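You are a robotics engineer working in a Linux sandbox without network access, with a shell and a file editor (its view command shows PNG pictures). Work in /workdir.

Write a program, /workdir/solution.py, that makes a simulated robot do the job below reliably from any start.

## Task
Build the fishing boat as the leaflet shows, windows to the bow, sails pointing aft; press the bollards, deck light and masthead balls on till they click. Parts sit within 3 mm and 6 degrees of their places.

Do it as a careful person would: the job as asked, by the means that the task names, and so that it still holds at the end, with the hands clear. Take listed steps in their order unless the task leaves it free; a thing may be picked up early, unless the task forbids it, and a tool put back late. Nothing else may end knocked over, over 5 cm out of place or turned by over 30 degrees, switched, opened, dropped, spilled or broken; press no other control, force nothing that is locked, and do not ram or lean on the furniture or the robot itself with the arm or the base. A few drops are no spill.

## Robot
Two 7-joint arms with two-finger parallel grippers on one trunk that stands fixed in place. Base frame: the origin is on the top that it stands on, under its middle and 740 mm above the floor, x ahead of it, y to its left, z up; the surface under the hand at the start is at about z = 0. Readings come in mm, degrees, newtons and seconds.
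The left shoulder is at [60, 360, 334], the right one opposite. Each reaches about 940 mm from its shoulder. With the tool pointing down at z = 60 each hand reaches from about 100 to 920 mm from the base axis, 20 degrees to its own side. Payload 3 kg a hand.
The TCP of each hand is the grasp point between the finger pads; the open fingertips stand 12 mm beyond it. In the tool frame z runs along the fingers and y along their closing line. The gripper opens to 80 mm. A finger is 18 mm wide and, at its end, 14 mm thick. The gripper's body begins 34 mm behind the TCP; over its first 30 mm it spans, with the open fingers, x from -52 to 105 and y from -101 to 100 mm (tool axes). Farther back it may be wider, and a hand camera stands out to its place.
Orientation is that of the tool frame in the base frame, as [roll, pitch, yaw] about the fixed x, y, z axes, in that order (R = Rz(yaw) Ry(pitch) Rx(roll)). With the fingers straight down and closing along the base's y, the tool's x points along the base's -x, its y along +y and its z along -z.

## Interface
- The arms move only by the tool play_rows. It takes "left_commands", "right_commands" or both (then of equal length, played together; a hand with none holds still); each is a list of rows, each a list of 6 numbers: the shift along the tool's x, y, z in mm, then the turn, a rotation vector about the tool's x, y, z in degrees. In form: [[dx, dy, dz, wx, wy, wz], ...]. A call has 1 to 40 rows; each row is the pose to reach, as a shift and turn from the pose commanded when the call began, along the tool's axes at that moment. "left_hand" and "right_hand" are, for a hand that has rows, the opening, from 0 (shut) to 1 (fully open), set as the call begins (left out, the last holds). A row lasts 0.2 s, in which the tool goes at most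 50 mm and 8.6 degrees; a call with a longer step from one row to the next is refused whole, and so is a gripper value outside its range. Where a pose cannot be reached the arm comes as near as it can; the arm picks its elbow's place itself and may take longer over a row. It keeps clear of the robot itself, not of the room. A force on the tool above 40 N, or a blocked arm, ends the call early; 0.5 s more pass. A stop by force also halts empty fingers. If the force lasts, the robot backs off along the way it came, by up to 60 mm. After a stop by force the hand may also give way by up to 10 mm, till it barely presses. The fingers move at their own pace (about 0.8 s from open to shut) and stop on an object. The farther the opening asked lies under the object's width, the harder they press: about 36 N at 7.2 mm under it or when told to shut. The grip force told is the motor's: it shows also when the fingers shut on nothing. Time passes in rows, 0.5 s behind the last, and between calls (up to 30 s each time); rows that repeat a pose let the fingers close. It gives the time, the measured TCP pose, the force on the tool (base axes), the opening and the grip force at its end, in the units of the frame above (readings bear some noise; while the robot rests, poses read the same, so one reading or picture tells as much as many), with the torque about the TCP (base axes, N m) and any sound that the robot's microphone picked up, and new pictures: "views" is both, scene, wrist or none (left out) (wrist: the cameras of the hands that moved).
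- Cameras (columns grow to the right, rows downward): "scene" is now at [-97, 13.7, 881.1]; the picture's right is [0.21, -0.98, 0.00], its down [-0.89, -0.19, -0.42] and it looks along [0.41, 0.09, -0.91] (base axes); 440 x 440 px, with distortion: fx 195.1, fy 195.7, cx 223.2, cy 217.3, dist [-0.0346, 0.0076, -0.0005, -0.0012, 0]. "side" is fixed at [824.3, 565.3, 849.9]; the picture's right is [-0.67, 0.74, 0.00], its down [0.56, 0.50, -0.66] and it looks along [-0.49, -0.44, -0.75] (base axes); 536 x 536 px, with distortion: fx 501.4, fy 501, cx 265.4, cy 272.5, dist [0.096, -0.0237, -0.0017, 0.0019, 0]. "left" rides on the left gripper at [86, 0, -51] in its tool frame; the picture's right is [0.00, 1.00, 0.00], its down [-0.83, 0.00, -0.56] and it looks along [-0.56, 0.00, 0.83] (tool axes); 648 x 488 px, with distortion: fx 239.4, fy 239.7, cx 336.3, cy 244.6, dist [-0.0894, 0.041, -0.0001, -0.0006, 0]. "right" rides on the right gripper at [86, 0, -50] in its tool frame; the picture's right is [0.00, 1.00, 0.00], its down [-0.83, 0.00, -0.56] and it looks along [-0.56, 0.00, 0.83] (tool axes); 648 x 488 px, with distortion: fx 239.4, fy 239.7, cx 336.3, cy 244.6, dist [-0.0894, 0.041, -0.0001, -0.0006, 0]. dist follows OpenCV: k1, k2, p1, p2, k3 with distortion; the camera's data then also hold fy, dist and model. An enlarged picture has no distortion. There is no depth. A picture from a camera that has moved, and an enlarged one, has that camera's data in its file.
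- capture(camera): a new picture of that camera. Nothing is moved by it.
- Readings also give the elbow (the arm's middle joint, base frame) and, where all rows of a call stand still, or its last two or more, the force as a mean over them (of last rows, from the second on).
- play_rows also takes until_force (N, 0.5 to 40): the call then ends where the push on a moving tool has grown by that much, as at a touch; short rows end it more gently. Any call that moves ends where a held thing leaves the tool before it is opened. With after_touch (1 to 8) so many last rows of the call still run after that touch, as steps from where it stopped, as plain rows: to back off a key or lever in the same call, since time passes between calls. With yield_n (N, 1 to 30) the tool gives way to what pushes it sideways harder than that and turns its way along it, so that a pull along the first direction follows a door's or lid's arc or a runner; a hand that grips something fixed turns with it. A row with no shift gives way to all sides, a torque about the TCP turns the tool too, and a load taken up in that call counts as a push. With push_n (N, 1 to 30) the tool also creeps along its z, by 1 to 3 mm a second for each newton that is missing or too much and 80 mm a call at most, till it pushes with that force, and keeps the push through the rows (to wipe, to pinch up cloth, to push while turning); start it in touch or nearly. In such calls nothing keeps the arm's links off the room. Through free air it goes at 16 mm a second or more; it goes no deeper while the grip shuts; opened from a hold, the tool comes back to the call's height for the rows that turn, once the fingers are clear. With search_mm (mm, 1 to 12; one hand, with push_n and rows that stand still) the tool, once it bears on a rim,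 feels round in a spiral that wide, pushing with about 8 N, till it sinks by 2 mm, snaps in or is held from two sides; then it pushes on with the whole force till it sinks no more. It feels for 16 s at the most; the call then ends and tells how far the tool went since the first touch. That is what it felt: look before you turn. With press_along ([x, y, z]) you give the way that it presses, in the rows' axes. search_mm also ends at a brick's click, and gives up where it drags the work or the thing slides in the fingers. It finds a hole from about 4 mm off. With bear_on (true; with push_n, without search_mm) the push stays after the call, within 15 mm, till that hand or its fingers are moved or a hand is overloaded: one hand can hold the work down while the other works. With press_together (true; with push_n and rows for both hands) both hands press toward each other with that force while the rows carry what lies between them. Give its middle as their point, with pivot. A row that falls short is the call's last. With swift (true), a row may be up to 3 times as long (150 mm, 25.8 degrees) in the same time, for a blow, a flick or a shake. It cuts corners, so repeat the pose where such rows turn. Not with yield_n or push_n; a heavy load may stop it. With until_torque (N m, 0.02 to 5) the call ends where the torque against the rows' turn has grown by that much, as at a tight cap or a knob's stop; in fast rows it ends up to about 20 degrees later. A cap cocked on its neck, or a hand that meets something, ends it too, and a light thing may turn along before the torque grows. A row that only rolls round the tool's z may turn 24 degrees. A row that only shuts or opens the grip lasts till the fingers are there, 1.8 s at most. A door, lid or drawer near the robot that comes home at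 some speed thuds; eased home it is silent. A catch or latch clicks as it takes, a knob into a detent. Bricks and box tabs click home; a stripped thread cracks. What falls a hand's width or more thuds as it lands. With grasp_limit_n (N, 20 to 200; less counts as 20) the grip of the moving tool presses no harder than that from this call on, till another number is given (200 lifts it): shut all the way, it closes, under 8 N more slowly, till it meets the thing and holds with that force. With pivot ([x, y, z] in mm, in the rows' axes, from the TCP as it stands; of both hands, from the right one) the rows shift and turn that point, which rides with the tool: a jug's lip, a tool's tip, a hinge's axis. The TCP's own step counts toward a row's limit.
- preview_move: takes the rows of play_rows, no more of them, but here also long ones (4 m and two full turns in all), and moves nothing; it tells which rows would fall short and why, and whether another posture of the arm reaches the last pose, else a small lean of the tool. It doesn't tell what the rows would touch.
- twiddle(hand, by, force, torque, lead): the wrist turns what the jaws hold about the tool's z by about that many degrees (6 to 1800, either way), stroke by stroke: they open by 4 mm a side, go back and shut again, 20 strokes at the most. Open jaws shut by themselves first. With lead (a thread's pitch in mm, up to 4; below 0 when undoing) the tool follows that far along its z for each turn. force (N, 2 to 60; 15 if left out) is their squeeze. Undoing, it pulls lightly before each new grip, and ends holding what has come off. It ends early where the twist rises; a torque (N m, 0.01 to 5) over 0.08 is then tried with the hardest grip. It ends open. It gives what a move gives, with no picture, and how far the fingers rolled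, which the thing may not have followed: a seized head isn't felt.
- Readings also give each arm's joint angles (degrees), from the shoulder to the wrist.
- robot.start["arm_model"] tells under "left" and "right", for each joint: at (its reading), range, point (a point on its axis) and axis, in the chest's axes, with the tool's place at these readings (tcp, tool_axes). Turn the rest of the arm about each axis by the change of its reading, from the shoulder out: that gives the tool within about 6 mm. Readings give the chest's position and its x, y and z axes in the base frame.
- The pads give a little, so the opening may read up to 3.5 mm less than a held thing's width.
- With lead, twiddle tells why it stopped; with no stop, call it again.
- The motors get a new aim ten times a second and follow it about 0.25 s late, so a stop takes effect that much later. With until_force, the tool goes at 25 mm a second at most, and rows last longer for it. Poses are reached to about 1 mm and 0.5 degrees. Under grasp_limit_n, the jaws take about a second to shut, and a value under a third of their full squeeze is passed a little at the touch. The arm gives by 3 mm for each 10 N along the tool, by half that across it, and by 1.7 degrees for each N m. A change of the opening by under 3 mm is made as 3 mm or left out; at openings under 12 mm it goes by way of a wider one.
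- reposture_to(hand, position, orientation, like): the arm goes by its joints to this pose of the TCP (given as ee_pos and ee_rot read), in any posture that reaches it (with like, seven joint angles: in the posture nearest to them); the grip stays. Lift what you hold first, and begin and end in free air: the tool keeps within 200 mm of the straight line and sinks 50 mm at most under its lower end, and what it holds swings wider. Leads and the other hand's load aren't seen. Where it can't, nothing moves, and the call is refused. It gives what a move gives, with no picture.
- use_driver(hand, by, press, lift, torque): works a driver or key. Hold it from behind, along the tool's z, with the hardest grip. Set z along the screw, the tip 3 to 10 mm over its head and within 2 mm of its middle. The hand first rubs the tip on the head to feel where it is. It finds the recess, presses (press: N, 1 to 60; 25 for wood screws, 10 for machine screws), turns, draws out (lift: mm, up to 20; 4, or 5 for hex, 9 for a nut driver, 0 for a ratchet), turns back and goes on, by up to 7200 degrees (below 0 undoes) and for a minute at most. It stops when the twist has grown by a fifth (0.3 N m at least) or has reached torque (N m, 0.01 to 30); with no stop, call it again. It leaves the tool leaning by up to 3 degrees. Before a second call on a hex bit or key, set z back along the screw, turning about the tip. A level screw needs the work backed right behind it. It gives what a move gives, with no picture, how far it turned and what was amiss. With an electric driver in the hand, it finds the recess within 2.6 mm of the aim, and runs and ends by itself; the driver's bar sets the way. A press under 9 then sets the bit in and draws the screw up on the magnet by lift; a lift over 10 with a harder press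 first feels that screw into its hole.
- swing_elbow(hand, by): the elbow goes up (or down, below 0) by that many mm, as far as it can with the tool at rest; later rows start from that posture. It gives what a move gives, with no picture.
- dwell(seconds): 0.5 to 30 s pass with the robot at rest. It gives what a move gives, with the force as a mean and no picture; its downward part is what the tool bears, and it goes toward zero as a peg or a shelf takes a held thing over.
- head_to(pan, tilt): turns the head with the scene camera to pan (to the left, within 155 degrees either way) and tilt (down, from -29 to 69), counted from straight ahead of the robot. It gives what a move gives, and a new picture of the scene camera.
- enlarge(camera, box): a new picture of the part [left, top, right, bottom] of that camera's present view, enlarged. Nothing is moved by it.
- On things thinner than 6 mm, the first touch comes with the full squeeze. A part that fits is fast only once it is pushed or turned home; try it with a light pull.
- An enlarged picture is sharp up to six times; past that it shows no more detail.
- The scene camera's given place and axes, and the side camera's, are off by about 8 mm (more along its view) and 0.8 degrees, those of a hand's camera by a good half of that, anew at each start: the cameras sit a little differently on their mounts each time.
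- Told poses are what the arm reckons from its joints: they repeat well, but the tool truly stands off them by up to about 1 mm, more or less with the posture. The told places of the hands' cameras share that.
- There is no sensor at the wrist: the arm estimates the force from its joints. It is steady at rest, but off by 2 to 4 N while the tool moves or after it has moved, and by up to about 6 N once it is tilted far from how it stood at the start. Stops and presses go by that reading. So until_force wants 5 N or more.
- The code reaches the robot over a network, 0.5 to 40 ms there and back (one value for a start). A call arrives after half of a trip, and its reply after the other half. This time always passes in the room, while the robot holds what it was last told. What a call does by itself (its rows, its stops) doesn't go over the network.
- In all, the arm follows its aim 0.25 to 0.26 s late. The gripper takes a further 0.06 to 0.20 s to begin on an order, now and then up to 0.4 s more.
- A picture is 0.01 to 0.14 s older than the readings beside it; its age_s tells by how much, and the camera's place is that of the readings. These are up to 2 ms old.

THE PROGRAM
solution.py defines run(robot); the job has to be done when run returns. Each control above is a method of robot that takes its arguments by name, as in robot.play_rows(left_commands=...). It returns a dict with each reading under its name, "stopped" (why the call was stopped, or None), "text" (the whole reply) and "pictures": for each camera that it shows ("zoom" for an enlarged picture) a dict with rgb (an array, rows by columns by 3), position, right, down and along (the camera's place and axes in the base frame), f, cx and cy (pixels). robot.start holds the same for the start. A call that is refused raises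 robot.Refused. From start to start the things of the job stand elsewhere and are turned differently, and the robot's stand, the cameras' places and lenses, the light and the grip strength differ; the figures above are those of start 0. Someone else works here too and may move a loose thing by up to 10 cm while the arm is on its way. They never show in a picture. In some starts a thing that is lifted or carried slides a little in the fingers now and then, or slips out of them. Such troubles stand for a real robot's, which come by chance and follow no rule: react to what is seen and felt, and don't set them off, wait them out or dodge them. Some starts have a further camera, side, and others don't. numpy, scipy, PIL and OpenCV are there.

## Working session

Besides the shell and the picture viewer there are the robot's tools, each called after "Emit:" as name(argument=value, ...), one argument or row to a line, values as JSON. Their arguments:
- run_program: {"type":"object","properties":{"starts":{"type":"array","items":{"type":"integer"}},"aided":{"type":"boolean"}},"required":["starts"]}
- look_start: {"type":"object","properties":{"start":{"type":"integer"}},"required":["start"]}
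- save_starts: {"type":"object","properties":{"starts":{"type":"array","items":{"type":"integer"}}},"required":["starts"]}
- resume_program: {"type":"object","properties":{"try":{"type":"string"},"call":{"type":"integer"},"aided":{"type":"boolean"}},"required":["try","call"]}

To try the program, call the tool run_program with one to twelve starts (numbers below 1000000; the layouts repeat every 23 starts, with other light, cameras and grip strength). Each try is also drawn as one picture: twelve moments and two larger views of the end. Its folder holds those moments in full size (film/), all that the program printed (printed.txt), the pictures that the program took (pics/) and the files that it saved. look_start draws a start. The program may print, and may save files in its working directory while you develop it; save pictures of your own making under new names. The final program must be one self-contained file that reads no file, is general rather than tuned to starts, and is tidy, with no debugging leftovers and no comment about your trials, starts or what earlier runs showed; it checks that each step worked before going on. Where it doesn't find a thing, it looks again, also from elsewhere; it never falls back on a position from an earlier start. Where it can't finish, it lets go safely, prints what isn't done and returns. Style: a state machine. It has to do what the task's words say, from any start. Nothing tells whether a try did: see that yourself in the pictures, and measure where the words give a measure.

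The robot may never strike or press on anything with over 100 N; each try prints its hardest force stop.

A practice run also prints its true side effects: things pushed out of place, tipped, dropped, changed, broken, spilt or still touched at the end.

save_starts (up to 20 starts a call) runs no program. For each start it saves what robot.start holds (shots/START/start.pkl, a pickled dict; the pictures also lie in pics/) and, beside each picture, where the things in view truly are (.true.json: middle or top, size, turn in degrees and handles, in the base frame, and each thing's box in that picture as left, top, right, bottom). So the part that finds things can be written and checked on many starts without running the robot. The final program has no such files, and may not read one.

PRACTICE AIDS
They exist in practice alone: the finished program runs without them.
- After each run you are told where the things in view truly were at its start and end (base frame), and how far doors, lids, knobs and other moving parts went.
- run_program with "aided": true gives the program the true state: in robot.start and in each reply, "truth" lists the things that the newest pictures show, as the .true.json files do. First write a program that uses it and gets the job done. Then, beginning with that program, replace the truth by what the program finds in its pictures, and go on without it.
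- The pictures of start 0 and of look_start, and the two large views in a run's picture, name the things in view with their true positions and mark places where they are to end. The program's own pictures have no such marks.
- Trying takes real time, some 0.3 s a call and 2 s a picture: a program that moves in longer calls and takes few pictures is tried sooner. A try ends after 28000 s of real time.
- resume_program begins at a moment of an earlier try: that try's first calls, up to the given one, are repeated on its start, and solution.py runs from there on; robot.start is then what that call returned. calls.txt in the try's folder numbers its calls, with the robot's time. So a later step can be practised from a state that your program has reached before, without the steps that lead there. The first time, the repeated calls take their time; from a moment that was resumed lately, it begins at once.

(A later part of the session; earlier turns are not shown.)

View /workdir/v/a.png

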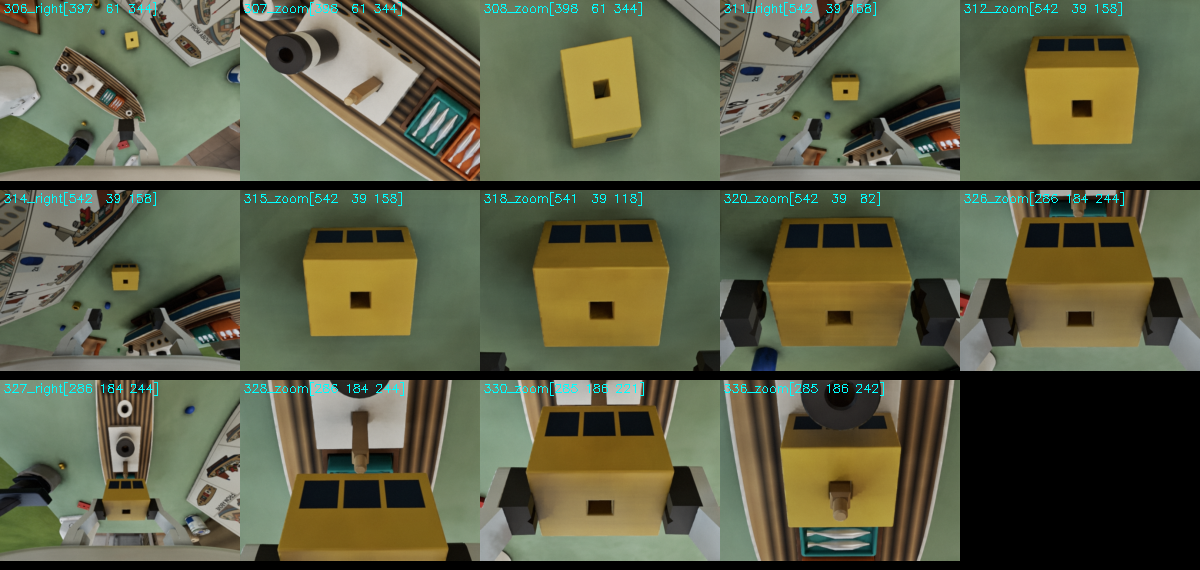

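```bash
cd /workdir && grep -n "flip" src/*.py | grep -v "^src/d_kit\|^src/i_scout"; cat src/b_shapes.py src/f_world.py
```

```text
src/g_plan.py:122:    for steepest, turn, side, flip in itertools.product((0.15, 0.35), likenesses(part.kind), sides, (0, 180)):
src/g_plan.py:124:        yaw = math.degrees(math.atan2(-x, y)) + flip

# ---------------------------------------------------------------- solid models

FIELD_MARGIN = 24.0     # a shape's table of distances reaches this far beyond it


def circle(radius, z, x=0.0, y=0.0, count=32):
    around = np.arange(count) * 2 * math.pi / count
    return np.c_[x + radius * np.cos(around), y + radius * np.sin(around), np.full(count, float(z))]


def rectangle(length, width, z, x=0.0, y=0.0):
    return np.array([[x + a * length / 2, y + b * width / 2, z] for a, b in ((1, 1), (-1, 1), (-1, -1), (1, -1))])


def lathe(profile, x=0.0, y=0.0):
    """A convex solid of revolution, as a stack of rings, from (radius, z) pairs."""
    return np.array([circle(radius, z, x, y) for radius, z in profile])


def block(length, width, bottom, top, x=0.0, y=0.0):
    return np.array([rectangle(length, width, bottom, x, y), rectangle(length, width, top, x, y)])


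def prism(polygon, bottom, top):
    """An upright solid over a convex polygon of (x, y) corners."""
    return np.array([[[x, y, z] for x, y in polygon] for z in (bottom, top)], float)


def plate(polygon, near, far):
    """A solid between two values of y, over a convex polygon of (x, z) corners."""
    return prism(polygon, near, far)[..., [0, 2, 1]]


class Shape:
    """Convex solids, each a stack of rings, and closed lines (marks) drawn on them.

    Cameras look for the edges of the solids and for the marks; `plain` solids only hide things and take up room.
    """

    def __init__(self, solids=(), marks=(), plain=(), step=1.0, grain=2.5):
        self.makeup, self.solids = (solids, marks, plain), [*solids, *plain]
        self.grain = grain
        self.corners = np.concatenate([rings.reshape(-1, 3) for rings in self.solids])
        self.low, self.high = self.corners.min(0), self.corners.max(0)
        self.middle, self.radius = (self.low + self.high) / 2, np.linalg.norm(self.high - self.low) / 2
        self.planes = []
        edges = [self._add_solid(rings) for rings in self.solids][:len(solids)]
        edges += [(line, np.roll(line, -1, 0), 0 * line, 0 * line) for line in marks]
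        if edges:
            start, end, face_a, face_b = (np.concatenate(column) for column in zip(*edges))
            count = np.maximum(1, np.round(np.linalg.norm(end - start, axis=1) / step)).astype(int)
            edge = np.repeat(np.arange(len(start)), count)
            along = np.concatenate([(np.arange(n) + 0.5) / n for n in count])
            self.points = start[edge] + along[:, None] * (end - start)[edge]
            self.tangents = unit(end - start)[edge]
            self.face_a, self.face_b = face_a[edge], face_b[edge]
            self.crease = np.sum(self.face_a * self.face_b, 1) < math.cos(math.radians(40))

    def _add_solid(self, rings):
        """Notes the solid's bounding planes; returns its edges, with the normals of the two faces at each."""
        ahead = np.roll(rings, -1, 1)
        middle = rings.mean((0, 1))
        sides = unit(np.cross(ahead[1:] - rings[:-1], rings[1:] - ahead[:-1]))
        sides *= np.sign(np.sum(sides * (rings[1:] - middle), -1, keepdims=True))
        cap = unit(np.cross(rings[0] - rings[0].mean(0), ahead[0] - rings[0].mean(0)).sum(0))
        cap = np.tile(cap * np.sign(cap @ (rings[-1, 0] - rings[0, 0])), (1, rings.shape[1], 1))
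        normals = np.concatenate([sides.reshape(-1, 3), -cap[0, :1], cap[0, :1]])
        corners = rings.reshape(-1, 3)
        radius = np.linalg.norm(corners - middle, axis=1).max()
        self.planes.append((normals, (corners @ normals.T).max(0), middle, radius))
        faces = np.concatenate([-cap, sides, cap])
        pairs = ((rings, rings[:-1]), (ahead, rings[1:]), (faces[:-1], np.roll(sides, 1, 1)), (faces[1:], sides))
        return [np.concatenate([a.reshape(-1, 3), b.reshape(-1, 3)]) for a, b in pairs]

    def outline(self, eye):
        """Indices of the edge points that are a rim or a crease from this eye (in the shape's axes)."""
        rays = eye - self.points
        a, b = np.sum(rays * self.face_a, 1), np.sum(rays * self.face_b, 1)
        return np.flatnonzero((a * b < 0) | (self.crease & (a >= 0) & (b >= 0)))

    def hides(self, eye, points, margin=-0.15):
        """Which points lie behind or inside the shape, grown by the margin."""
        hidden = np.zeros(len(points), bool)
        rays = eye - points
        directions = unit(rays)
        for normals, offsets, middle, radius in self.planes:
            along = directions @ (eye - middle)
            near = np.flatnonzero((np.sum((eye - middle) ** 2) - along ** 2 < (radius + abs(margin)) ** 2) & ~hidden)
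            if len(near):
                rate = rays[near] @ normals.T
                rate[np.abs(rate) < 1e-9] = 1e-9
                reach = (offsets + margin - points[near] @ normals.T) / rate
                enters = np.where(rate < 0, reach, 0).max(1).clip(0)
                hidden[near] = enters < np.where(rate > 0, reach, 1).min(1)
        return hidden

    def surface(self, spacing):
        """Points about that far apart on all faces."""
        found = []
        for rings in self.solids:
            ends = [np.tile(ring.mean(0), (1, len(ring), 1)) for ring in rings[[0, -1]]]
            stack = np.concatenate([ends[0], rings, ends[1]])
            for a, b in itertools.pairwise(stack):
                strips = np.linspace(a, b, 2 + int(np.linalg.norm(a - b, axis=1).max() / spacing))
                ahead = np.roll(strips, -1, 1)
                found.append(np.linspace(strips, ahead, 2 + int(np.abs(strips - ahead).max() / spacing)).reshape(-1, 3))
        found = np.concatenate(found)
        return found[np.unique(np.round(found / (0.7 * spacing)), axis=0, return_index=True)[1]]

    def _field(self):
        """The distance to the surface, in cells, on a grid round the shape."""
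        points = (self.surface(0.8 * self.grain) - self.low + FIELD_MARGIN) / self.grain
        owner = np.full(np.ceil((self.high - self.low + 2 * FIELD_MARGIN) / self.grain).astype(int) + 1, -1, np.int32)
        owner[tuple(points.round().astype(int).T)] = np.arange(len(points))
        owner = owner[tuple(ndimage.distance_transform_edt(owner < 0, return_distances=False, return_indices=True))]
        nodes = np.indices(owner.shape, sparse=True)
        return np.sqrt(sum((nodes[k] - points[owner, k]) ** 2 for k in range(3))).astype(np.float32)

    def distance(self, points):
        """From each point to the surface; beyond the grid, somewhat less."""
        inside = np.clip(points, self.low - FIELD_MARGIN, self.high + FIELD_MARGIN)
        cells = (inside - self.low + FIELD_MARGIN) / self.grain
        within = self.grain * ndimage.map_coordinates(self._field, cells.T, order=1, mode="nearest")
        beyond = np.abs(points - inside)
        return np.sqrt(within ** 2 + np.sum(beyond * (beyond + 2 * FIELD_MARGIN), 1))


@dataclass
class Beads:
    """Spheres that stand in for an arm where it hides things."""

    centres: np.ndarray
    radii: np.ndarray

    def hides(self, eye, points, margin=0.0):
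        to, radii = self.centres - eye, self.radii + 2 + margin
        outside = np.linalg.norm(to, axis=1) > radii
        to, radii = to[outside], radii[outside]
        along = np.clip(unit(points - eye) @ to.T, 0, np.linalg.norm(points - eye, axis=1)[:, None])
        return np.any(np.sum(to ** 2, 1) - along ** 2 < radii ** 2, 1)


def screened(eye, points, screens, margin=0.0):
    """Which points the screens, given as (shape, pose), hide from the eye."""
    hidden = np.zeros(len(points), bool)
    for shape, pose in screens:
        into = inverse(pose)
        hidden[~hidden] = shape.hides(carry(into, eye), carry(into, points[~hidden]), margin)
    return hidden

# ---------------------------------------------------------------- what stands in the arms' way

TRAVEL_ROOM = 20.0                                      # kept free round a travelling arm
BODY_FOOT = 28.0                                        # the robot keeps its berth from itself above this height
LEVERS = np.array([11, 11, 8, 9, 4, 4, 1.8])            # about how many mm a degree of each joint moves the hand


@dataclass(eq=False)
class Thing:
    """Something in the scene. `local` is its pose on its parent, or None while its place is unknown."""

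    kind: Kind
    local: np.ndarray = None
    parent: "Thing" = None
    evidence: float = 0.0       # how many edge points bore out its pose

    @property
    def shape(self):
        return self.kind.shape

    @property
    def pose(self):
        if self.parent is None or self.local is None:
            return self.local
        return None if self.parent.pose is None else self.parent.pose @ self.local

    def put(self, pose, parent=None):
        self.local, self.parent = pose if parent is None else inverse(parent.pose) @ pose, parent


def fixture(solids, pose=np.eye(4)):
    return Thing(Kind(Shape(plain=solids, grain=5)), pose)


def separation(a, a_radii, b, b_radii):
    """The least gaps (n) between two sets of spheres whose centres are (n, i, 3) and (n or 1, j, 3)."""
    squares = np.sum(a ** 2, -1)[:, :, None] + np.sum(b ** 2, -1)[:, None] - 2 * a @ b.transpose(0, 2, 1)
    return (np.sqrt(np.maximum(squares, 0)) - a_radii[:, None] - b_radii).min((1, 2))


class World:
    """The robot, the room and the things on the table, as far as they are known."""

    def __init__(self, start):
        self.arms = [Arm(name, start) for name in ("right", "left")]
        self.postures, self.openings = {}, {}
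        self.trails = {arm: [] for arm in self.arms}     # postures that each arm has lately passed through
        self.refused = {arm: [] for arm in self.arms}    # postures that have proved to be of no use
        head = np.asarray(start["pictures"]["scene"]["position"], float)
        post = np.linspace(circle(22, 100, count=12), circle(40, head[2], head[0], head[1], count=12), 4)
        base = [lathe([(74, 0), (70, 70), (58, 140)]), block(165, 194, 0, 20, -72), block(150, 150, 0, 85, -55)]
        self.fixtures = [*(fixture(base, frame(arm.shoulder * [1, 1, 0])) for arm in self.arms),
                         fixture([lathe([(53, 0), (53, 36), (36, 86)]), block(168, 58, 85, 103, -11), post[:3]])]
        # What the robot takes for its own body, as upright rods with round ends: x, y, radius, bottom, top.
        rods = np.array([(0, 0, 72.5, 0, 120), (-50, 0, 74, 78, 78), (0, 0, 66, 138, 138), (0, 0, 55, 138, 205)])
        self.body = [(0, 0, 8, 0, 600), *(rod + [*arm.shoulder[:2], 0, 0, 0] for arm in self.arms for rod in rods)]
        self.head = fixture([post[2:], block(160, 160, head[2] - 80, head[2] + 80, head[0], head[1])])
        self.hull, self.rack, self.leaflet = Thing(HULL), Thing(RACK), Thing(LEAFLET)
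        self.parts = {step: Thing(step.kind, frame(step.racked), self.rack) if step.racked else Thing(step.kind)
                      for step in STEPS}
        self.clutter = []
        self.table = np.array([[-100.0, -600.0], [750.0, 600.0]])    # its near right and far left corners
        self.unknown = 230.0                                         # things not yet seen may stand this high

    @property
    def complete(self):
        """Whether the place of every part is known."""
        return all(part.pose is not None for part in self.parts.values())

    def things(self, skip=()):
        every = [self.head, *self.fixtures, *self.clutter, self.hull, self.rack, self.leaflet, *self.parts.values()]
        return [thing for thing in every if thing not in skip and thing.pose is not None]

    def riders(self, thing):
        """The thing and all that it carries."""
        return [thing, *(rider for part in self.parts.values() if part.parent is thing for rider in self.riders(part))]

    def laden(self, thing):
        """A thing together with the low parts that have been fitted to it: those things, and their joint shape."""
        steps = tuple(step for step, part in self.parts.items() if part.parent is thing and not step.racked)
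        return [thing, *(self.parts[step] for step in steps)], boat_shape(steps) if steps else thing.shape

    def seat(self, step):
        """Where a step's part is to sit: on the hull, or on the part that carries it."""
        if step.on is None or self.parts[step.on].parent is not self.hull:
            return self.hull.pose @ frame(step.seat)
        return self.parts[step.on].pose @ frame(np.subtract(step.seat, step.on.seat))

    def floors(self):
        """The things on which a part may come to lie, with the heights of their tops."""
        boxes = [(part, step.seat[2] + step.kind.grippable[1]) for step, part in self.parts.items()
                 if part.parent is self.hull and len(step.kind.widths) == 2]
        return [(self.hull, DECK), (self.rack, RACK_TOP), *boxes]

    def other(self, arm):
        return self.arms[1 - self.arms.index(arm)]

    def on_table(self, points, inset=0.0):
        return np.all((points[..., :2] > self.table[0] + inset) & (points[..., :2] < self.table[1] - inset), -1)

    def screens(self, skip=()):
        """The things as (shape, pose)."""
        return [(thing.shape, thing.pose) for thing in self.things([self.head, *skip])]

    @contextlib.contextmanager
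    def supposing(self, places):
        """For a while, has the parts stand elsewhere: places is {part: (pose, parent)}."""
        before = {part: (part.local, part.parent) for part in places}
        for part, place in places.items():
            part.put(*place)
        try:
            yield
        finally:
            for part in places:
                part.local, part.parent = before[part]

    def beads(self, arm, with_hand=True):
        """An arm as it stands, as a screen."""
        spheres = arm.spheres[(arm.spheres["jaw"] == 0) & (with_hand | (arm.spheres["link"] < TOOL - 1))]
        return Beads(arm.centres(self.postures[arm], spheres)[0], spheres["radius"]), np.eye(4)

    def clearance(self, points, reach, skip=()):
        """The distance from each point to the nearest thing, up to the reach."""
        found = np.array(np.broadcast_to(reach, len(points)), float)
        around = (points - found[:, None]).T.copy(), (points + found[:, None]).T.copy()
        lowest, highest = around[0].min(1, initial=np.inf), around[1].max(1, initial=-np.inf)
        for thing in self.things(skip):
            pose, shape = thing.pose, thing.shape
            middle, half = carry(pose, shape.middle), np.abs(pose[:3, :3]) @ (shape.high - shape.middle)
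            if np.all((lowest < middle + half) & (highest > middle - half)):
                near = np.all((around[0] < (middle + half)[:, None]) & (around[1] > (middle - half)[:, None]), 0)
                found[near] = np.minimum(found[near], shape.distance(carry(inverse(pose), points[near])))
        return found

    def room(self, centres, spheres, skip=(), enough=TRAVEL_ROOM):
        """The least gap that each set of spheres has to spare, up to `enough`; below 0 it is too near to something."""
        need = spheres["radius"] + spheres["room"]
        x, y, z = np.moveaxis(centres, -1, 0)
        reach = np.tile(need + enough, len(centres))
        free = self.clearance(centres.reshape(-1, 3), reach, skip).reshape(z.shape)
        room = np.min([free, z - self.unknown, self.table[1, 0] - x, self.table[1, 1] - y], 0) - need
        for rod_x, rod_y, radius, bottom, top in self.body:
            apart = np.sqrt((x - rod_x) ** 2 + (y - rod_y) ** 2 + (z - np.clip(z, bottom, top)) ** 2) - radius
            room = np.minimum(room, np.maximum(apart - spheres["berth"], BODY_FOOT - z) - spheres["radius"])
        return room.min(1, initial=enough)

    def arm_room(self, arm, q, spheres, skip=(), idle=None):
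        """The room that the spheres have in each posture, the other arm as it stands or in the posture `idle`."""
        link, radii, shy = spheres["link"], spheres["radius"], spheres["radius"] + spheres["berth"]
        centres = arm.centres(q, spheres)
        other = self.other(arm)
        beside = other.centres(self.postures[other] if idle is None else idle, other.bulk)
        big = (radii > 6) | (spheres["room"] == 0)
        room = np.minimum(self.room(centres[:, link > 1], spheres[link > 1], skip),
                          separation(centres[:, big], shy[big], beside, other.bulk["radius"] + 6))
        upper, fore, hand = link < 3, link == 4, big & (link == TOOL)
        wrist = big & (link > 3) & ((link > 4) | (spheres["at"][:, 2] > -100))
        folds = np.min([(self.table[1, 1] - centres[:, link < 2, 1] - (radii + spheres["room"])[link < 2]).min(1),
                        separation(centres[:, wrist], shy[wrist], centres[:, upper], radii[upper] + 4),
                        separation(centres[:, hand], radii[hand], centres[:, fore], radii[fore] - 4)], 0)
        return np.where(folds < 0, np.minimum(folds, room), room)

    def forget_refusals(self):
        self.refused = {arm: [] for arm in self.arms}

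    def untried(self, arm, q, apart):
        """Which postures lie that many degrees from all that have proved to be of no use."""
        return np.all(np.abs(q[:, None] - np.reshape(self.refused[arm], (-1, 7))).max(2) > apart, 1)


class Router:
    """Finds an arm's way to a posture, straight in the joints from stop to stop.

    It grows a tree of postures from either end till the two meet, and makes do with less room as it goes on.
    """

    STRIDE = 22.0       # mm between the postures that are checked

    def __init__(self, world, arm, goal, spheres, skip=()):
        self.world, self.arm, self.spheres, self.skip = world, arm, spheres, skip
        self.ends = np.array([world.postures[arm], goal])
        self.tools = np.array([arm.tool(q) for q in self.ends])
        self.end_room = world.arm_room(arm, self.ends, spheres, skip)
        self.trees = [[[q]] for q in self.ends]     # for each end, the ways that lead away from it
        self.patience = 1.0                         # falls to 0, where the arm barely gets through
        self.random = np.random.default_rng(0)

    def passable(self, q):
        """Which postures have the room that the arm should have gained since it left either end."""
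        away = np.linalg.norm(self.arm.links(q)[1][:, TOOL, None] - self.tools[:, :3, 3], axis=2)
        slope, most = 0.01 + 0.14 * self.patience, 3 + (TRAVEL_ROOM - 4.5) * self.patience
        needed = np.minimum((self.end_room - 1.5 + slope * away).min(1), most)
        return ((self.world.arm_room(self.arm, q, self.spheres, self.skip) >= needed) & (self.arm.slack(q) > 0)
                & (self.world.untried(self.arm, q, 8) | (away[:, 0] < 20)))

    def clear(self, a, b):
        line = np.linspace(a, b, 3 + int(np.abs(a - b) @ LEVERS / self.STRIDE))
        return self.passable(line[2::5]).all() and self.passable(line).all()

    def lifted(self, end):
        """Postures with the hand straight above where it is at that end."""
        found = [self.ends[end]]
        for height in np.arange(30, 250, 30):
            found.append(self.arm.follow(found[-1], shifted(self.tools[end], height * UP)[None])[0])
        return [q for q in found[2::2] if self.arm.slack(q) > 2]

    def grow(self, end, aims, strides=12):
        """Extends a tree from its nearest postures towards the aims, each as far as the way is free."""
        tree = self.trees[end]
        tips = np.array([way[-1] for way in tree])
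        nearest = (np.abs(aims[:, None] - tips) @ LEVERS).argmin(1)
        lengths = np.maximum(np.abs(aims - tips[nearest]) @ LEVERS / self.STRIDE, 1)
        ways, reached = np.arange(len(aims)), tips[nearest]
        for stride in range(1, strides + 1):
            ways = ways[lengths[ways] > stride - 1]
            if len(ways):
                q = aims[ways] + (tips[nearest] - aims)[ways] * np.maximum(1 - stride / lengths[ways, None], 0)
                free = self.passable(q)
                ways = ways[free]
                reached[ways] = q[free]
        tree += [[*tree[k], q] for k, q in zip(nearest, reached) if np.any(q != tips[k])]

    def aims(self, end, count):
        """Random postures: near a tree, near the other tree, and with the hand high in front."""
        own, other = (np.array([tree[k][-1] for k in self.random.integers(len(tree), size=count)])
                      for tree in (self.trees[end], self.trees[1 - end]))
        aims = np.where(self.random.random(own.shape) < self.random.random((count, 1)), other, own)
        aims[::3, :4] = 0, -10, 0, 90
        aims += self.random.normal(0, 30, aims.shape) * (self.random.random(aims.shape) < 0.5)
        return np.clip(aims, self.arm.low + 4, self.arm.high - 4)

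    def shortened(self, stops):
        route, at = [], 0
        while at < len(stops) - 1:
            at = next((k for k in range(len(stops) - 1, at + 1, -1) if self.clear(stops[at], stops[k])), at + 1)
            route.append(stops[at])
        return route

    def find(self):
        """The stops after the present posture, or None."""
        failed = set()
        for attempt in range(45):
            self.patience = min(max(1.3 - attempt / 12, 0), 1)
            for end in (0, 1) if attempt else ():
                trail = self.world.trails[self.arm] * (1 - end)
                first = np.reshape(self.lifted(end) + trail, (-1, 7))
                self.grow(end, *((first, 40) if attempt == 1 else (self.aims(end, 30),)))
            a, b = (np.array([way[-1] for way in tree]) for tree in self.trees)
            apart = np.abs(a[:, None] - b) @ LEVERS
            for i, j in failed:
                apart[i, j] = np.inf
            for _ in range(min(apart.size - len(failed), 10)):
                i, j = np.unravel_index(apart.argmin(), apart.shape)
                if self.clear(a[i], b[j]):
                    return self.shortened(self.trees[0][i] + self.trees[1][j][::-1])
                failed.add((i, j))
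                apart[i, j] = np.inf
                apart[i] *= 1.3
                apart[:, j] *= 1.3
        return None
```

```bash
cd /workdir && cat src/g_plan.py
```

```text
# ---------------------------------------------------------------- choosing hand, grip and postures

APPROACH = 75.0         # a hand comes straight down on a part from this high, and goes up again
HOVER = 25.0            # a held part waits this high over its peg
HAND_ROOM = 8.0         # what a hand likes to have round it among things
LEEWAY = 2.5            # how much of its margin it gives up where there is no other way
PICK_PLAY, RELEASE_PLAY = 12.0, 7.0     # how much wider than the part the fingers open
PAD_MIDDLE = frame([0, 0, 4])
TILTS = (0, 15, -15, 28, -28, 40, -40, 50, -50, 62, -62, 75, 90)
MOST_PICKS = 4000       # how many picks are tried for a step before it is taken that there is no way
DETOUR = 15.0           # the cost of having to take a part a second time
HULL_SLIDE, HULL_TURN = 40.0, 20.0      # how far the hull is moved and turned where it shuts a part in
RIM_OPENING = 68.0      # the fingers' opening round the rim of its hold
# A way to take a part: the tool's pose in the base frame, in the part's axes, and there once the fingers have shut.
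PICK = np.dtype([("cost", float), ("tool", float, (4, 4)), ("stance", float, (4, 4)), ("grip", float, (4, 4)),
                 ("width", float), ("opening", float), ("lean", float), ("dip", float), ("sound", bool)])


@dataclass
class Reach:
    """A tool pose that an arm can take, with the posture from which it comes straight down to it."""

    arm: Arm
    cost: float
    index: int
    pose: np.ndarray
    posture: np.ndarray


@dataclass
class Targets:
    """Poses in which a part may be let go, with their costs and the heights of the ways down to them."""

    poses: np.ndarray
    costs: np.ndarray
    heights: np.ndarray
    rests: np.ndarray = None    # for those on the table: the poses that the part settles into

    @property
    def aside(self):
        return self.rests is not None

    def raised(self, by):
        return Targets(raised(self.poses, by), self.costs, self.heights, self.rests)


@dataclass
class Transfer:
    """How to take a part from where it is to a target."""

    part: Thing
    targets: Targets
    cost: float
    hold: np.void           # a PICK
    pick: Reach
    place: Reach
    idle: np.ndarray        # the other arm's posture meanwhile


def likenesses(kind):
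    """The turns that leave a part looking the same."""
    return np.array([frame(yaw=yaw) for yaw in np.arange(0, 360, kind.period or 15)])


def aligned(kind, pose, like):
    """The pose, turned about its own z as near to `like` as leaves the part looking the same."""
    turn = inverse(pose) @ like
    yaw = math.degrees(math.atan2(turn[1, 0] - turn[0, 1], turn[0, 0] + turn[1, 1]))
    return pose @ frame(yaw=kind.period * round(yaw / kind.period) if kind.period else yaw)


def tippings(shape, rest):
    """Poses on an edge of its foot, from which a part falls back into that rest."""
    corners, poses = carry(rest, shape.corners), []
    for way in circle(1, 0, count=4):
        edge = (corners[corners[:, 2] < 1] @ way).max()
        lean = min(0.7 * math.degrees(math.atan2(edge, carry(rest, shape.middle)[2])), 40)
        pose = frame(edge * way, rotation=spin(lean * np.cross(UP, way))) @ frame(-edge * way) @ rest
        poses.append(shifted(pose, -carry(pose, shape.corners)[:, 2].min() * UP))
    return poses


def slant(poses):
    """How far from straight down the fingers point."""
    return np.degrees(np.arccos(np.clip(-poses[..., 2, 2], -1, 1)))


def hand_bottoms(poses, openings):
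    """How low the hand reaches at the tool poses, its margin included."""
    centres = hand_centres(poses, np.broadcast_to(openings, len(poses)))
    return np.min(centres[..., 2] - HAND["radius"] - HAND["room"], 1)


def letting_go(poses, widths, aside):
    """Tool poses for letting go of a part, raised where the hand would meet the table; and what each costs."""
    drops = np.maximum(0.5 - hand_bottoms(poses, widths + RELEASE_PLAY), 0)
    useless = (slant(poses) > 95) | (np.abs(poses[:, 2, 1]) > 0.3) | (drops > 12 * aside)
    return raised(poses, drops), np.where(useless, np.inf, drops ** 2 / 6)


def awkwardness(arm, q):
    tight = np.maximum(25 - np.minimum(q - arm.low, arm.high - q), 0)
    return (np.sum(tight ** 2, -1) / 200 + np.maximum(60 - q[..., 3], 0) / 6
            + np.abs(q[..., 2]) / 45 + np.abs(q[..., 4]) / 70 + 3 * (np.abs(q[..., 4]) > 90))


def pad_overlaps(grips, reach, heights):
    """Along how many mm of a side's height the pads bear within `reach` of its middle; the grips are in its axes."""
    overlaps = []
    for inwards in (-3, 0, 3) if reach else (0,):
        along = np.clip(grips[:, 0, 3:] + inwards, -reach, reach)
        points = np.stack(np.broadcast_arrays(along, 0, np.arange(*heights, 0.5)), -1) - grips[:, None, :3, 3]
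        x, _, z = np.moveaxis(points @ grips[:, :3, :3], -1, 0)
        overlaps.append(0.5 * np.sum((np.abs(x) < 8) & (z > -4.5) & (z < 10.5), 1))
    return np.max(overlaps, 0)


def level_sides(part):
    """The sides across which the fingers can close about level: (the part's like pose, side, the tool's yaw)."""
    found, sides = {}, [*part.kind.sides, *(side for side in part.kind.flatwise if (part.pose @ side.axes)[2, 0] > 0.9)]
    for steepest, turn, side, flip in itertools.product((0.15, 0.35), likenesses(part.kind), sides, (0, 180)):
        x, y, z = (part.pose @ turn @ side.axes)[:3, 1]
        yaw = math.degrees(math.atan2(-x, y)) + flip
        if abs(z) < steepest:
            found.setdefault(round(yaw / 5) % 72, (part.pose @ turn, side, yaw))
    return list(found.values())


def picks(kind, like, side, yaw, options, rough=False):
    """The picks by one side of a part, raised where the hand would meet what the part rests on.

    options: rows of (tilt, height, offset, lean, roll, skew, shift). With a lean, the hand comes down aslant; with the
    last three, the fingers push the part into line as they shut. A rough pick may pinch a round part off its middle.
    """
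    axes, width, length, heights, swing = side.axes, side.width, side.length, side.heights, abs(side.swing)
    tilt, height, offset, lean, roll, skew, shift = options.T
    none = np.zeros(len(options))
    _, across, rise = (frame(yaw=-yaw) @ like @ axes)[:3, 1]
    slope = math.degrees(math.atan(rise / across)) * (abs(rise) > (0.06 if length > 3 else 0.15))
    aims = nudges(np.c_[carry(like @ axes, np.c_[offset, none, height]), none, none, none + yaw])
    aims = aims @ frame(rotation=spin([slope, 0, 0]))
    tilted = frame(rotation=FINGERS_DOWN) @ nudges(np.outer(tilt, np.eye(6)[4])) @ inverse(PAD_MIDDLE)
    askew = nudges(np.outer(skew, np.eye(6)[5])) @ nudges(np.c_[none, shift, none, roll, none, none])
    opening = (width + PICK_PLAY + 2 * np.abs(shift) + np.hypot(roll, skew) * (0.15 + width / 200) + 0.6 * swing
               + 0.5 * abs(slope))
    found = np.zeros(len(options), PICK)
    found["width"], found["opening"] = width, np.minimum(opening, 80)
    floor = carry(like, kind.shape.corners)[:, 2].min()
    aims = raised(aims, np.maximum(floor + 1 - hand_bottoms(aims @ askew @ tilted, found["opening"]), 0))
    found["tool"] = aims @ askew @ tilted
    found["stance"] = inverse(like) @ found["tool"]
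    found["grip"] = inverse(like @ frame(yaw=side.swing)) @ aims @ tilted
    higher_pad = raised(aims, (width / 2 + np.abs(shift)) * np.abs(np.radians(roll))) @ tilted
    overlap, pinch = (pad_overlaps(inverse(like @ axes) @ higher_pad, max(length / 2 - 2, reach), heights)
                      for reach in (0, 0.15 * width * (rough and not length)))
    flaw = np.maximum(side.bite - np.maximum(overlap, pinch), 0) + np.maximum(opening - 84, 0)
    cocked = (side.dip > 0) * (np.abs(tilt) + np.hypot(roll, skew))     # a cloth would turn flush with the fingertip
    found["sound"], found["lean"], found["dip"] = (flaw == 0) & (rough | (cocked == 0)), lean, side.dip
    unusual = 0.3 * (axes[1, 1] < 1) if length else 5 * np.sqrt(1 - axes[1, 1])
    spinning = 0 if length else np.maximum(np.abs(skew) - 15, 0)        # a round part may spin out of line instead
    found["cost"] = (np.abs(tilt) / 7 + np.abs(height - np.clip(side.holds[0], *heights)) / 7 + unusual
                     + np.abs(offset) / (3 + length / 6) + np.maximum(9 - overlap, 0) / 1.5 + 10 * flaw + cocked / 3
                     + np.hypot(roll, skew) / 6 + np.abs(shift) / 6 + spinning / 2 + lean + (swing + abs(slope)) / 4)
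    return found


def crowding(room, enough=HAND_ROOM):
    """What a lack of room costs."""
    return 0.4 * (enough - room) + 4 * np.maximum(-room, 0)


class Planner:
    """Finds reaches and transfers that keep clear of the world."""

    def __init__(self, world):
        self.world = world
        self.picks_left = np.inf    # how many more may be tried for the question in hand

    def rests(self, arm):
        """Postures with the hand drawn up out of the way, the best first."""
        q = np.array([(turn, lean, 0, 105, 0, 75 - lean, -45) for turn in (0, -40, 25, -80, 50)
                      for lean in (-45, -25, -5)], float)
        bulk = arm.bulk[arm.bulk["link"] > 1]
        return q[self.world.room(arm.centres(q, bulk), bulk) > TRAVEL_ROOM - 1]

    def idles(self, arm):
        """A few such postures for the other arm."""
        return self.rests(self.world.other(arm))[::3]

    def parking(self, arm, idle):
        """What it costs to bring the other arm into the posture `idle`."""
        return np.abs(idle - self.world.postures[self.world.other(arm)]).max() / 100

    def hand_room(self, poses, heights, openings, skip=(), enough=HAND_ROOM, lean=0.0):
        """The least room that a hand has as it comes down to each tool pose; it may end right over something."""
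        heights, openings, lean = (np.broadcast_to(value, len(poses)) for value in (heights, openings, lean))
        room = np.full(len(poses), enough)
        for share in fractions(heights, 13) ** 1.4:
            alive = np.flatnonzero(room > -LEEWAY)
            centres = hand_centres(raised(poses[alive], share * heights[alive], lean[alive]), openings[alive])
            found = self.world.room(centres, HAND, skip, enough)
            counts = (found < 0) | (share * heights[alive] > 10) | (heights[alive] == 0)
            room[alive] = np.where(counts, np.minimum(room[alive], found), room[alive])
        return room

    def hand_costs(self, poses, heights, openings, skip=(), enough=HAND_ROOM):
        """For each tool pose, what the hand's lack of room costs; infinite if it can't come down to it."""
        room = self.hand_room(poses, heights, openings, skip, enough)
        return np.where(room >= 0, crowding(room, enough), np.inf)

    def reach(self, arm, poses, costs, heights, skip=(), idle=None, near=None, limit=np.inf, lean=0.0):
        """The cheapest of the tool poses to which the arm can come straight down from those heights."""
        heights, lean = (np.broadcast_to(value, len(poses)) for value in (heights, lean))
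        usable = np.flatnonzero(costs < limit)
        index, q = arm.postures(poses[usable])
        index = usable[index]
        near = self.world.postures[arm] if near is None else near
        cost = costs[index] + awkwardness(arm, q) + np.abs(q - near).max(1) / 120
        order = np.flatnonzero((cost < limit) & (arm.slack(q) > 5))
        order = order[np.argsort(cost[order])]
        order = np.r_[order[:24], order[24::1 + len(order) // 600]]
        for some in np.split(order, range(24, len(order), 150)) if len(order) else ():
            at, room = q[some], self.world.arm_room(arm, q[some], arm.bulk, skip, idle)
            for share in fractions(heights, 30)[1:]:
                some, at, room = some[room > -LEEWAY], at[room > -LEEWAY], room[room > -LEEWAY]
                if len(some):
                    ahead = arm.follow(at, raised(poses, share * heights, lean)[index[some]])
                    smooth = (np.abs(ahead - at).max(1) < 16) & (arm.slack(ahead) > 4)
                    at = np.where(smooth[:, None], ahead, at)
                    room = np.minimum(room, np.where(smooth, self.world.arm_room(arm, at, arm.bulk, skip, idle), -99))
            total = np.where((room > -LEEWAY) & self.world.untried(arm, at, 20),
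                             cost[some] + 0.4 * crowding(room, TRAVEL_ROOM), np.inf)
            if np.isfinite(total).any():
                best = total.argmin()
                return Reach(arm, total[best], index[some[best]], poses[index[some[best]]], at[best])
        return None

    def viewpoint(self, arm, point, distance, slants=(10, 25, 40), skip=(), side=None, idle=None):
        """A reach from which the hand's camera has the point in free view; `side` is the way to look from."""
        sight = CAMERA_MOUNT[:3, 3] + distance * CAMERA_MOUNT[:3, :3] @ unit([0, -0.1, 1])
        options = grid(np.array(slants, float), np.arange(0.0, 360, 20))
        poses = np.array([tool_pose(point, yaw, 28 - aslant) @ frame(-sight) for aslant, yaw in options])
        eyes = (poses @ CAMERA_MOUNT)[:, :3, 3]
        costs = np.abs(options[:, 0] - slants[0]) / 15 + 2.5 * self.hand_costs(poses, 0, 80, enough=TRAVEL_ROOM)
        if side is not None:
            costs += 4 * (1 - unit((eyes - point)[:, :2]) @ unit(side))
        screens = self.world.screens(skip)
        costs += [10 * screened(eye, np.array([point], float), screens, 6)[0] for eye in eyes]
        return self.reach(arm, poses, costs, 0, idle=idle)

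    def prod(self, arm, part, idle):
        """A reach that puts the shut fingertips on top of a part."""
        top = carry(part.pose, part.shape.high * UP) + 3 * UP
        options = grid([0.0, 10.0, -10.0], np.arange(0.0, 360, 15))
        poses = np.array([tool_pose(top, yaw, tilt) @ frame([0, 0, -FINGERTIP]) for tilt, yaw in options])
        costs = np.abs(options[:, 0]) / 4 + self.hand_costs(poses, APPROACH, 0, [part])
        return self.reach(arm, poses, costs, APPROACH, [part], idle)

    def rim_grip(self, arm, idle):
        """A reach that puts the fingers round the rim of the hull's hold."""
        options = grid(span(24, 8), [0.0, 180.0])
        poses = self.world.hull.pose @ [tool_pose([HOLD + x, 0, DECK + FINGERTIP + 2], yaw) for x, yaw in options]
        costs = np.abs(options[:, 0] + 16) / 16 + self.hand_costs(poses, APPROACH, RIM_OPENING)
        return self.reach(arm, poses, costs, APPROACH, idle=idle)

    def seats(self, step):
        """The targets on the boat for a step. A sail may first go on its mast turned, to be taken anew from there."""
        turns = likenesses(step.kind)
        detours = np.zeros(len(turns))
        if step.kind.swivels and self.world.parts[step].parent is not self.world.hull:
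            turns, detours = [frame(yaw=yaw) for yaw in (0, 50, -50, 100, -100, 150, -150)], [0, *[DETOUR] * 6]
        early = np.repeat(np.array(step.early, float), len(turns))
        poses = np.tile(self.world.hull.pose @ frame(step.seat) @ turns, (len(step.early), 1, 1))
        return Targets(raised(poses, early), early / 12 + np.tile(detours, len(step.early)),
                       np.maximum(step.slide + HOVER - early, 50))

    def free_spots(self, part, bare):
        """The targets on the table, out of the bare points, that leave the most room to take the part again."""
        world = self.world
        bare = bare[world.on_table(bare, 90) & (bare[:, 0] > 120)]
        away = np.linalg.norm(bare[:, :2] - part.pose[:2, 3], axis=1)
        low = world.clearance(bare + 10 * UP, part.shape.radius + 50, [part]) - part.shape.radius
        worth = low + 0.5 * world.clearance(bare + 100 * UP, 150, [part]) - away / 30
        for arm in world.arms:
            worth -= np.maximum(np.abs(np.linalg.norm((bare - arm.shoulder)[:, :2], axis=1) - 500) - 200, 0) / 8
        worth[(low < 12) | (away < 30)] = -np.inf
        rests = part.kind.rests if lean_of(part.pose) > 60 else part.kind.usual_rests
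        rests = [rest @ turn for rest, _ in rests if lean_of(rest) < 112 or min(lean_of(rest), lean_of(part.pose)) > 150
                 for turn in (np.eye(4), frame(yaw=180))[:1 + (lean_of(rest) > 45 and part.kind.period < 360)]]
        ways = [(rest, rest, lean_of(rest) / 8) for rest in rests]
        ways += [(pose, rest, lean_of(rest) / 8 + 3) for rest in rests if lean_of(rest) < lean_of(part.pose) - 45
                 for pose in tippings(part.shape, rest)]
        found, most = [], worth.max(initial=-np.inf)
        while np.isfinite(worth).any() and len(found) < 5 * 12 * len(ways):
            spot = bare[worth.argmax()]
            found += [(frame(spot, yaw) @ pose, frame(spot, yaw) @ rest, cost + (most - worth.max()) / 5)
                      for pose, rest, cost in ways for yaw in range(0, 360, 30)]
            worth[np.linalg.norm(bare - spot, axis=1) < 110] = -np.inf
        poses, rests = (np.reshape([way[k] for way in found], (-1, 4, 4)) for k in (0, 1))
        return Targets(poses, np.array([way[2] for way in found]), np.full(len(found), APPROACH), rests)

    def placing(self, arm, part, hold, targets, idle=None, near=None, limit=np.inf):
        """The best reach that puts the held part on one of the targets."""
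        poses, costs = letting_go(targets.poses @ hold["grip"], hold["width"], targets.aside)
        costs += targets.costs
        some = costs < limit
        costs[some] += self.hand_costs(poses[some], targets.heights[some], hold["width"] + RELEASE_PLAY, [part])
        some = costs < limit
        costs[some] += np.where(self.hand_room(poses[some], 0, hold["width"], [part]) < -0.5, np.inf, 0)
        return self.reach(arm, poses, costs, targets.heights, [part], idle, near, limit)

    def lift(self, part):
        """How far a part has to be lifted to come free."""
        fitted = [step for step, own in self.world.parts.items() if own is part and part.parent is self.world.hull]
        return max([APPROACH, *(step.slide + HOVER for step in fitted)])

    def square_picks(self, part):
        """The picks that hold a part squarely, in groups of one grip."""
        found = np.concatenate([
            picks(part.kind, like, side, yaw, grid(TILTS, side.holds, span(0.3 * side.length - 4, 8), *[[0]] * 4))
            for like, side, yaw in level_sides(part)] or [np.zeros(0, PICK)])
        found = found[found["sound"]]
        found["cost"] += self.hand_costs(found["tool"], self.lift(part), found["opening"])
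        found = found[np.isfinite(found["cost"])]
        grips = np.unique(found["grip"].round(1) + 0.0, axis=0, return_inverse=True)[1].ravel()
        return [found[grips == k] for k in np.unique(grips)]

    def rough_picks(self, part, targets):
        """Picks that are good enough to set a part aside on those targets, in groups; bred from random ones."""
        random, found = np.random.default_rng(0), [np.zeros(0, PICK)]
        sides = level_sides(part)
        for like, side, yaw in sides:
            length, (low, high) = side.length, side.heights
            bounds = np.array([(-36, low - 5, -length / 2 - 9, 0, -16, -42, -28),
                               (66, high + 8, length / 2 + 9, 1.4, 16, 42, 28)])
            parents = max(12, 200 // len(sides))
            options = random.uniform(*bounds, (30 * parents, 7))
            options[:, 3] *= random.random(len(options))
            options[:, 4:] *= random.random((len(options), 3)) < 0.5
            for scatter in 0.08 * 0.85 ** np.arange(12):
                tried = picks(part.kind, like, side, yaw, options, rough=True)
                room = self.hand_room(tried["tool"], APPROACH, tried["opening"], lean=tried["lean"])
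                tried["cost"] += crowding(room)
                found.append(tried[tried["sound"] & (room > -LEEWAY)])
                options = np.repeat(options[np.argsort(tried["cost"])[:parents]], 10, 0)
                change = random.normal(0, scatter, options.shape) * (random.random(options.shape) < 0.5)
                options = np.clip(options + change * np.ptp(bounds, axis=0), *bounds)
        found = np.concatenate(found)
        found = found[np.argsort(found["cost"])]
        found = found[np.sort(np.unique(np.round(7 * found["tool"][:, :3, :3]) + 0.0, axis=0, return_index=True)[1])]
        outlook = np.full(len(found), np.inf)
        for k in np.unique(targets.poses[:, 2].round(1) + 0.0, axis=0, return_index=True)[1]:
            costs = letting_go(targets.poses[k] @ found["grip"], found["width"], True)[1]
            outlook = np.minimum(outlook, found["cost"] + costs + targets.costs[k])
        found = found[np.argsort(outlook)[:np.isfinite(outlook).sum()]]
        return [found[k:k + 30] for k in range(0, len(found), 30)]

    def transfer(self, part, targets, groups=None):
        """The cheapest way to bring the part to one of the targets, or None."""
        best = None
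        groups = sorted(self.square_picks(part) if groups is None else groups, key=lambda group: group["cost"].min())
        rests = {arm: self.idles(arm) for arm in self.world.arms}
        for choice, group, arm in itertools.product(range(4), groups, self.world.arms):
            if choice >= len(rests[arm]) or (choice and best and best.cost < 16):
                continue
            idle = rests[arm][choice]
            base = 2 * choice + self.parking(arm, idle)
            spare = (best.cost if best else np.inf) - base
            if spare < group["cost"].min() + 2 or self.picks_left <= 0:
                continue
            self.picks_left -= 1
            pick = self.reach(arm, group["tool"], group["cost"], self.lift(part), [part], idle, limit=spare - 1,
                              lean=group["lean"])
            if pick:
                hold = group[pick.index].copy()
                place = self.placing(arm, part, hold, targets, idle, pick.posture, spare - pick.cost)
                if place and pick.cost + place.cost < spare:
                    best = Transfer(part, targets, base + pick.cost + place.cost, hold, pick, place, idle)
        return best

    def fitting(self, step):
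        """The cheapest transfer that puts a step's part on the boat, in its place or fit to be set straight."""
        part, targets, hull = self.world.parts[step], self.seats(step), self.world.hull
        while True:
            transfer = self.transfer(part, targets)
            if transfer is None or targets.costs[transfer.place.index] < DETOUR:
                return transfer
            turned = targets.poses[transfer.place.index]
            with self.world.supposing({part: (turned, hull)}):
                if self.fitting(step):
                    return transfer
            targets.costs[targets.poses[:, :3, 0] @ turned[:3, 0] > 0.99] = np.inf

    def ahead(self, todo, step):
        """The world as it will be when that step's turn has come."""
        hull = self.world.hull
        return self.world.supposing({self.world.parts[earlier]: (hull.pose @ frame(earlier.seat), hull)
                                     for earlier in todo[:todo.index(step)]})

    def staging(self, todo, step, bare, twice=True):
        """A transfer that sets a step's part down where it can be taken to its seat, or else be set down once more."""
        part, stopovers = self.world.parts[step], []
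        targets = self.free_spots(part, bare)
        groups = self.rough_picks(part, targets)
        for _ in range(8):
            transfer = self.transfer(part, targets, groups)
            if transfer is None:
                break
            rest = targets.rests[transfer.place.index]
            with self.ahead(todo, step), self.world.supposing({part: (rest, None)}):
                if self.fitting(step):
                    return transfer
            stopovers.append((transfer, rest))
            near = np.linalg.norm(targets.rests[:, :3, 3] - rest[:3, 3], axis=1) < 60
            alike = np.abs(targets.rests[:, :3, :3] - rest[:3, :3])[..., 2 * (not part.kind.period)].max(1) < 0.7
            targets.costs[near] += np.where(alike[near], np.inf, 2)
            targets.costs[np.abs(targets.rests[:, 2, :3] @ rest[2, :3]) > 0.9] += 3 * (lean_of(rest) > 45)
        for transfer, rest in stopovers[:3 * twice]:
            with self.world.supposing({part: (rest, None)}):
                if self.staging(todo, step, bare, twice=False):
                    return transfer
        return None

    def cost_aside(self, part, bare):
        targets = self.free_spots(part, bare)
        transfer = self.transfer(part, targets, self.rough_picks(part, targets))
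        return transfer.cost if transfer else np.inf

    def boxed_in(self, todo, step, bare):
        """Whether a step's part will be out of the hands' reach, or much harder to take, when its turn comes."""
        part = self.world.parts[step]
        with self.ahead(todo, step):
            if self.fitting(step):
                return False
            later = self.cost_aside(part, bare)
        return later == np.inf or self.cost_aside(part, bare) < later - 3

    def alone(self, part):
        """The world without the other parts."""
        return self.world.supposing({other: (frame(-1000 * UP), None)
                                     for other in self.world.parts.values() if other is not part})

    def stuck(self, todo, step, bare):
        """Whether a step can't be done even by setting its part aside while no other part is in the way."""
        with self.ahead(todo, step):
            if self.fitting(step):
                return False
        with self.alone(self.world.parts[step]):
            return not self.staging(todo, step, bare)

    def better_berth(self, todo, part, bare):
        """A pose near by for the hull in which it leaves most room round a part, and no step is stuck; or None."""
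        world, hull, skin = self.world, self.world.hull, HULL.shape.surface(8)
        found = []
        for shift, turn in itertools.product(circle(HULL_SLIDE, 0, count=12), (0, HULL_TURN, -HULL_TURN)):
            way = [shifted(hull.pose, share * shift) @ frame(yaw=share * turn) for share in (0.5, 1)]
            if all(world.clearance(carry(pose, skin), 10, world.riders(hull)).min() > 8 for pose in way):
                with self.alone(part), world.supposing({hull: (way[-1], None)}):
                    found.append((self.cost_aside(part, bare) + abs(turn) / 20, way[-1]))
        for cost, pose in sorted(found, key=lambda option: option[0])[:6]:
            with world.supposing({hull: (pose, None)}):
                if cost < np.inf and not any(self.stuck(todo, step, bare) for step in todo):
                    return pose
        return None
```

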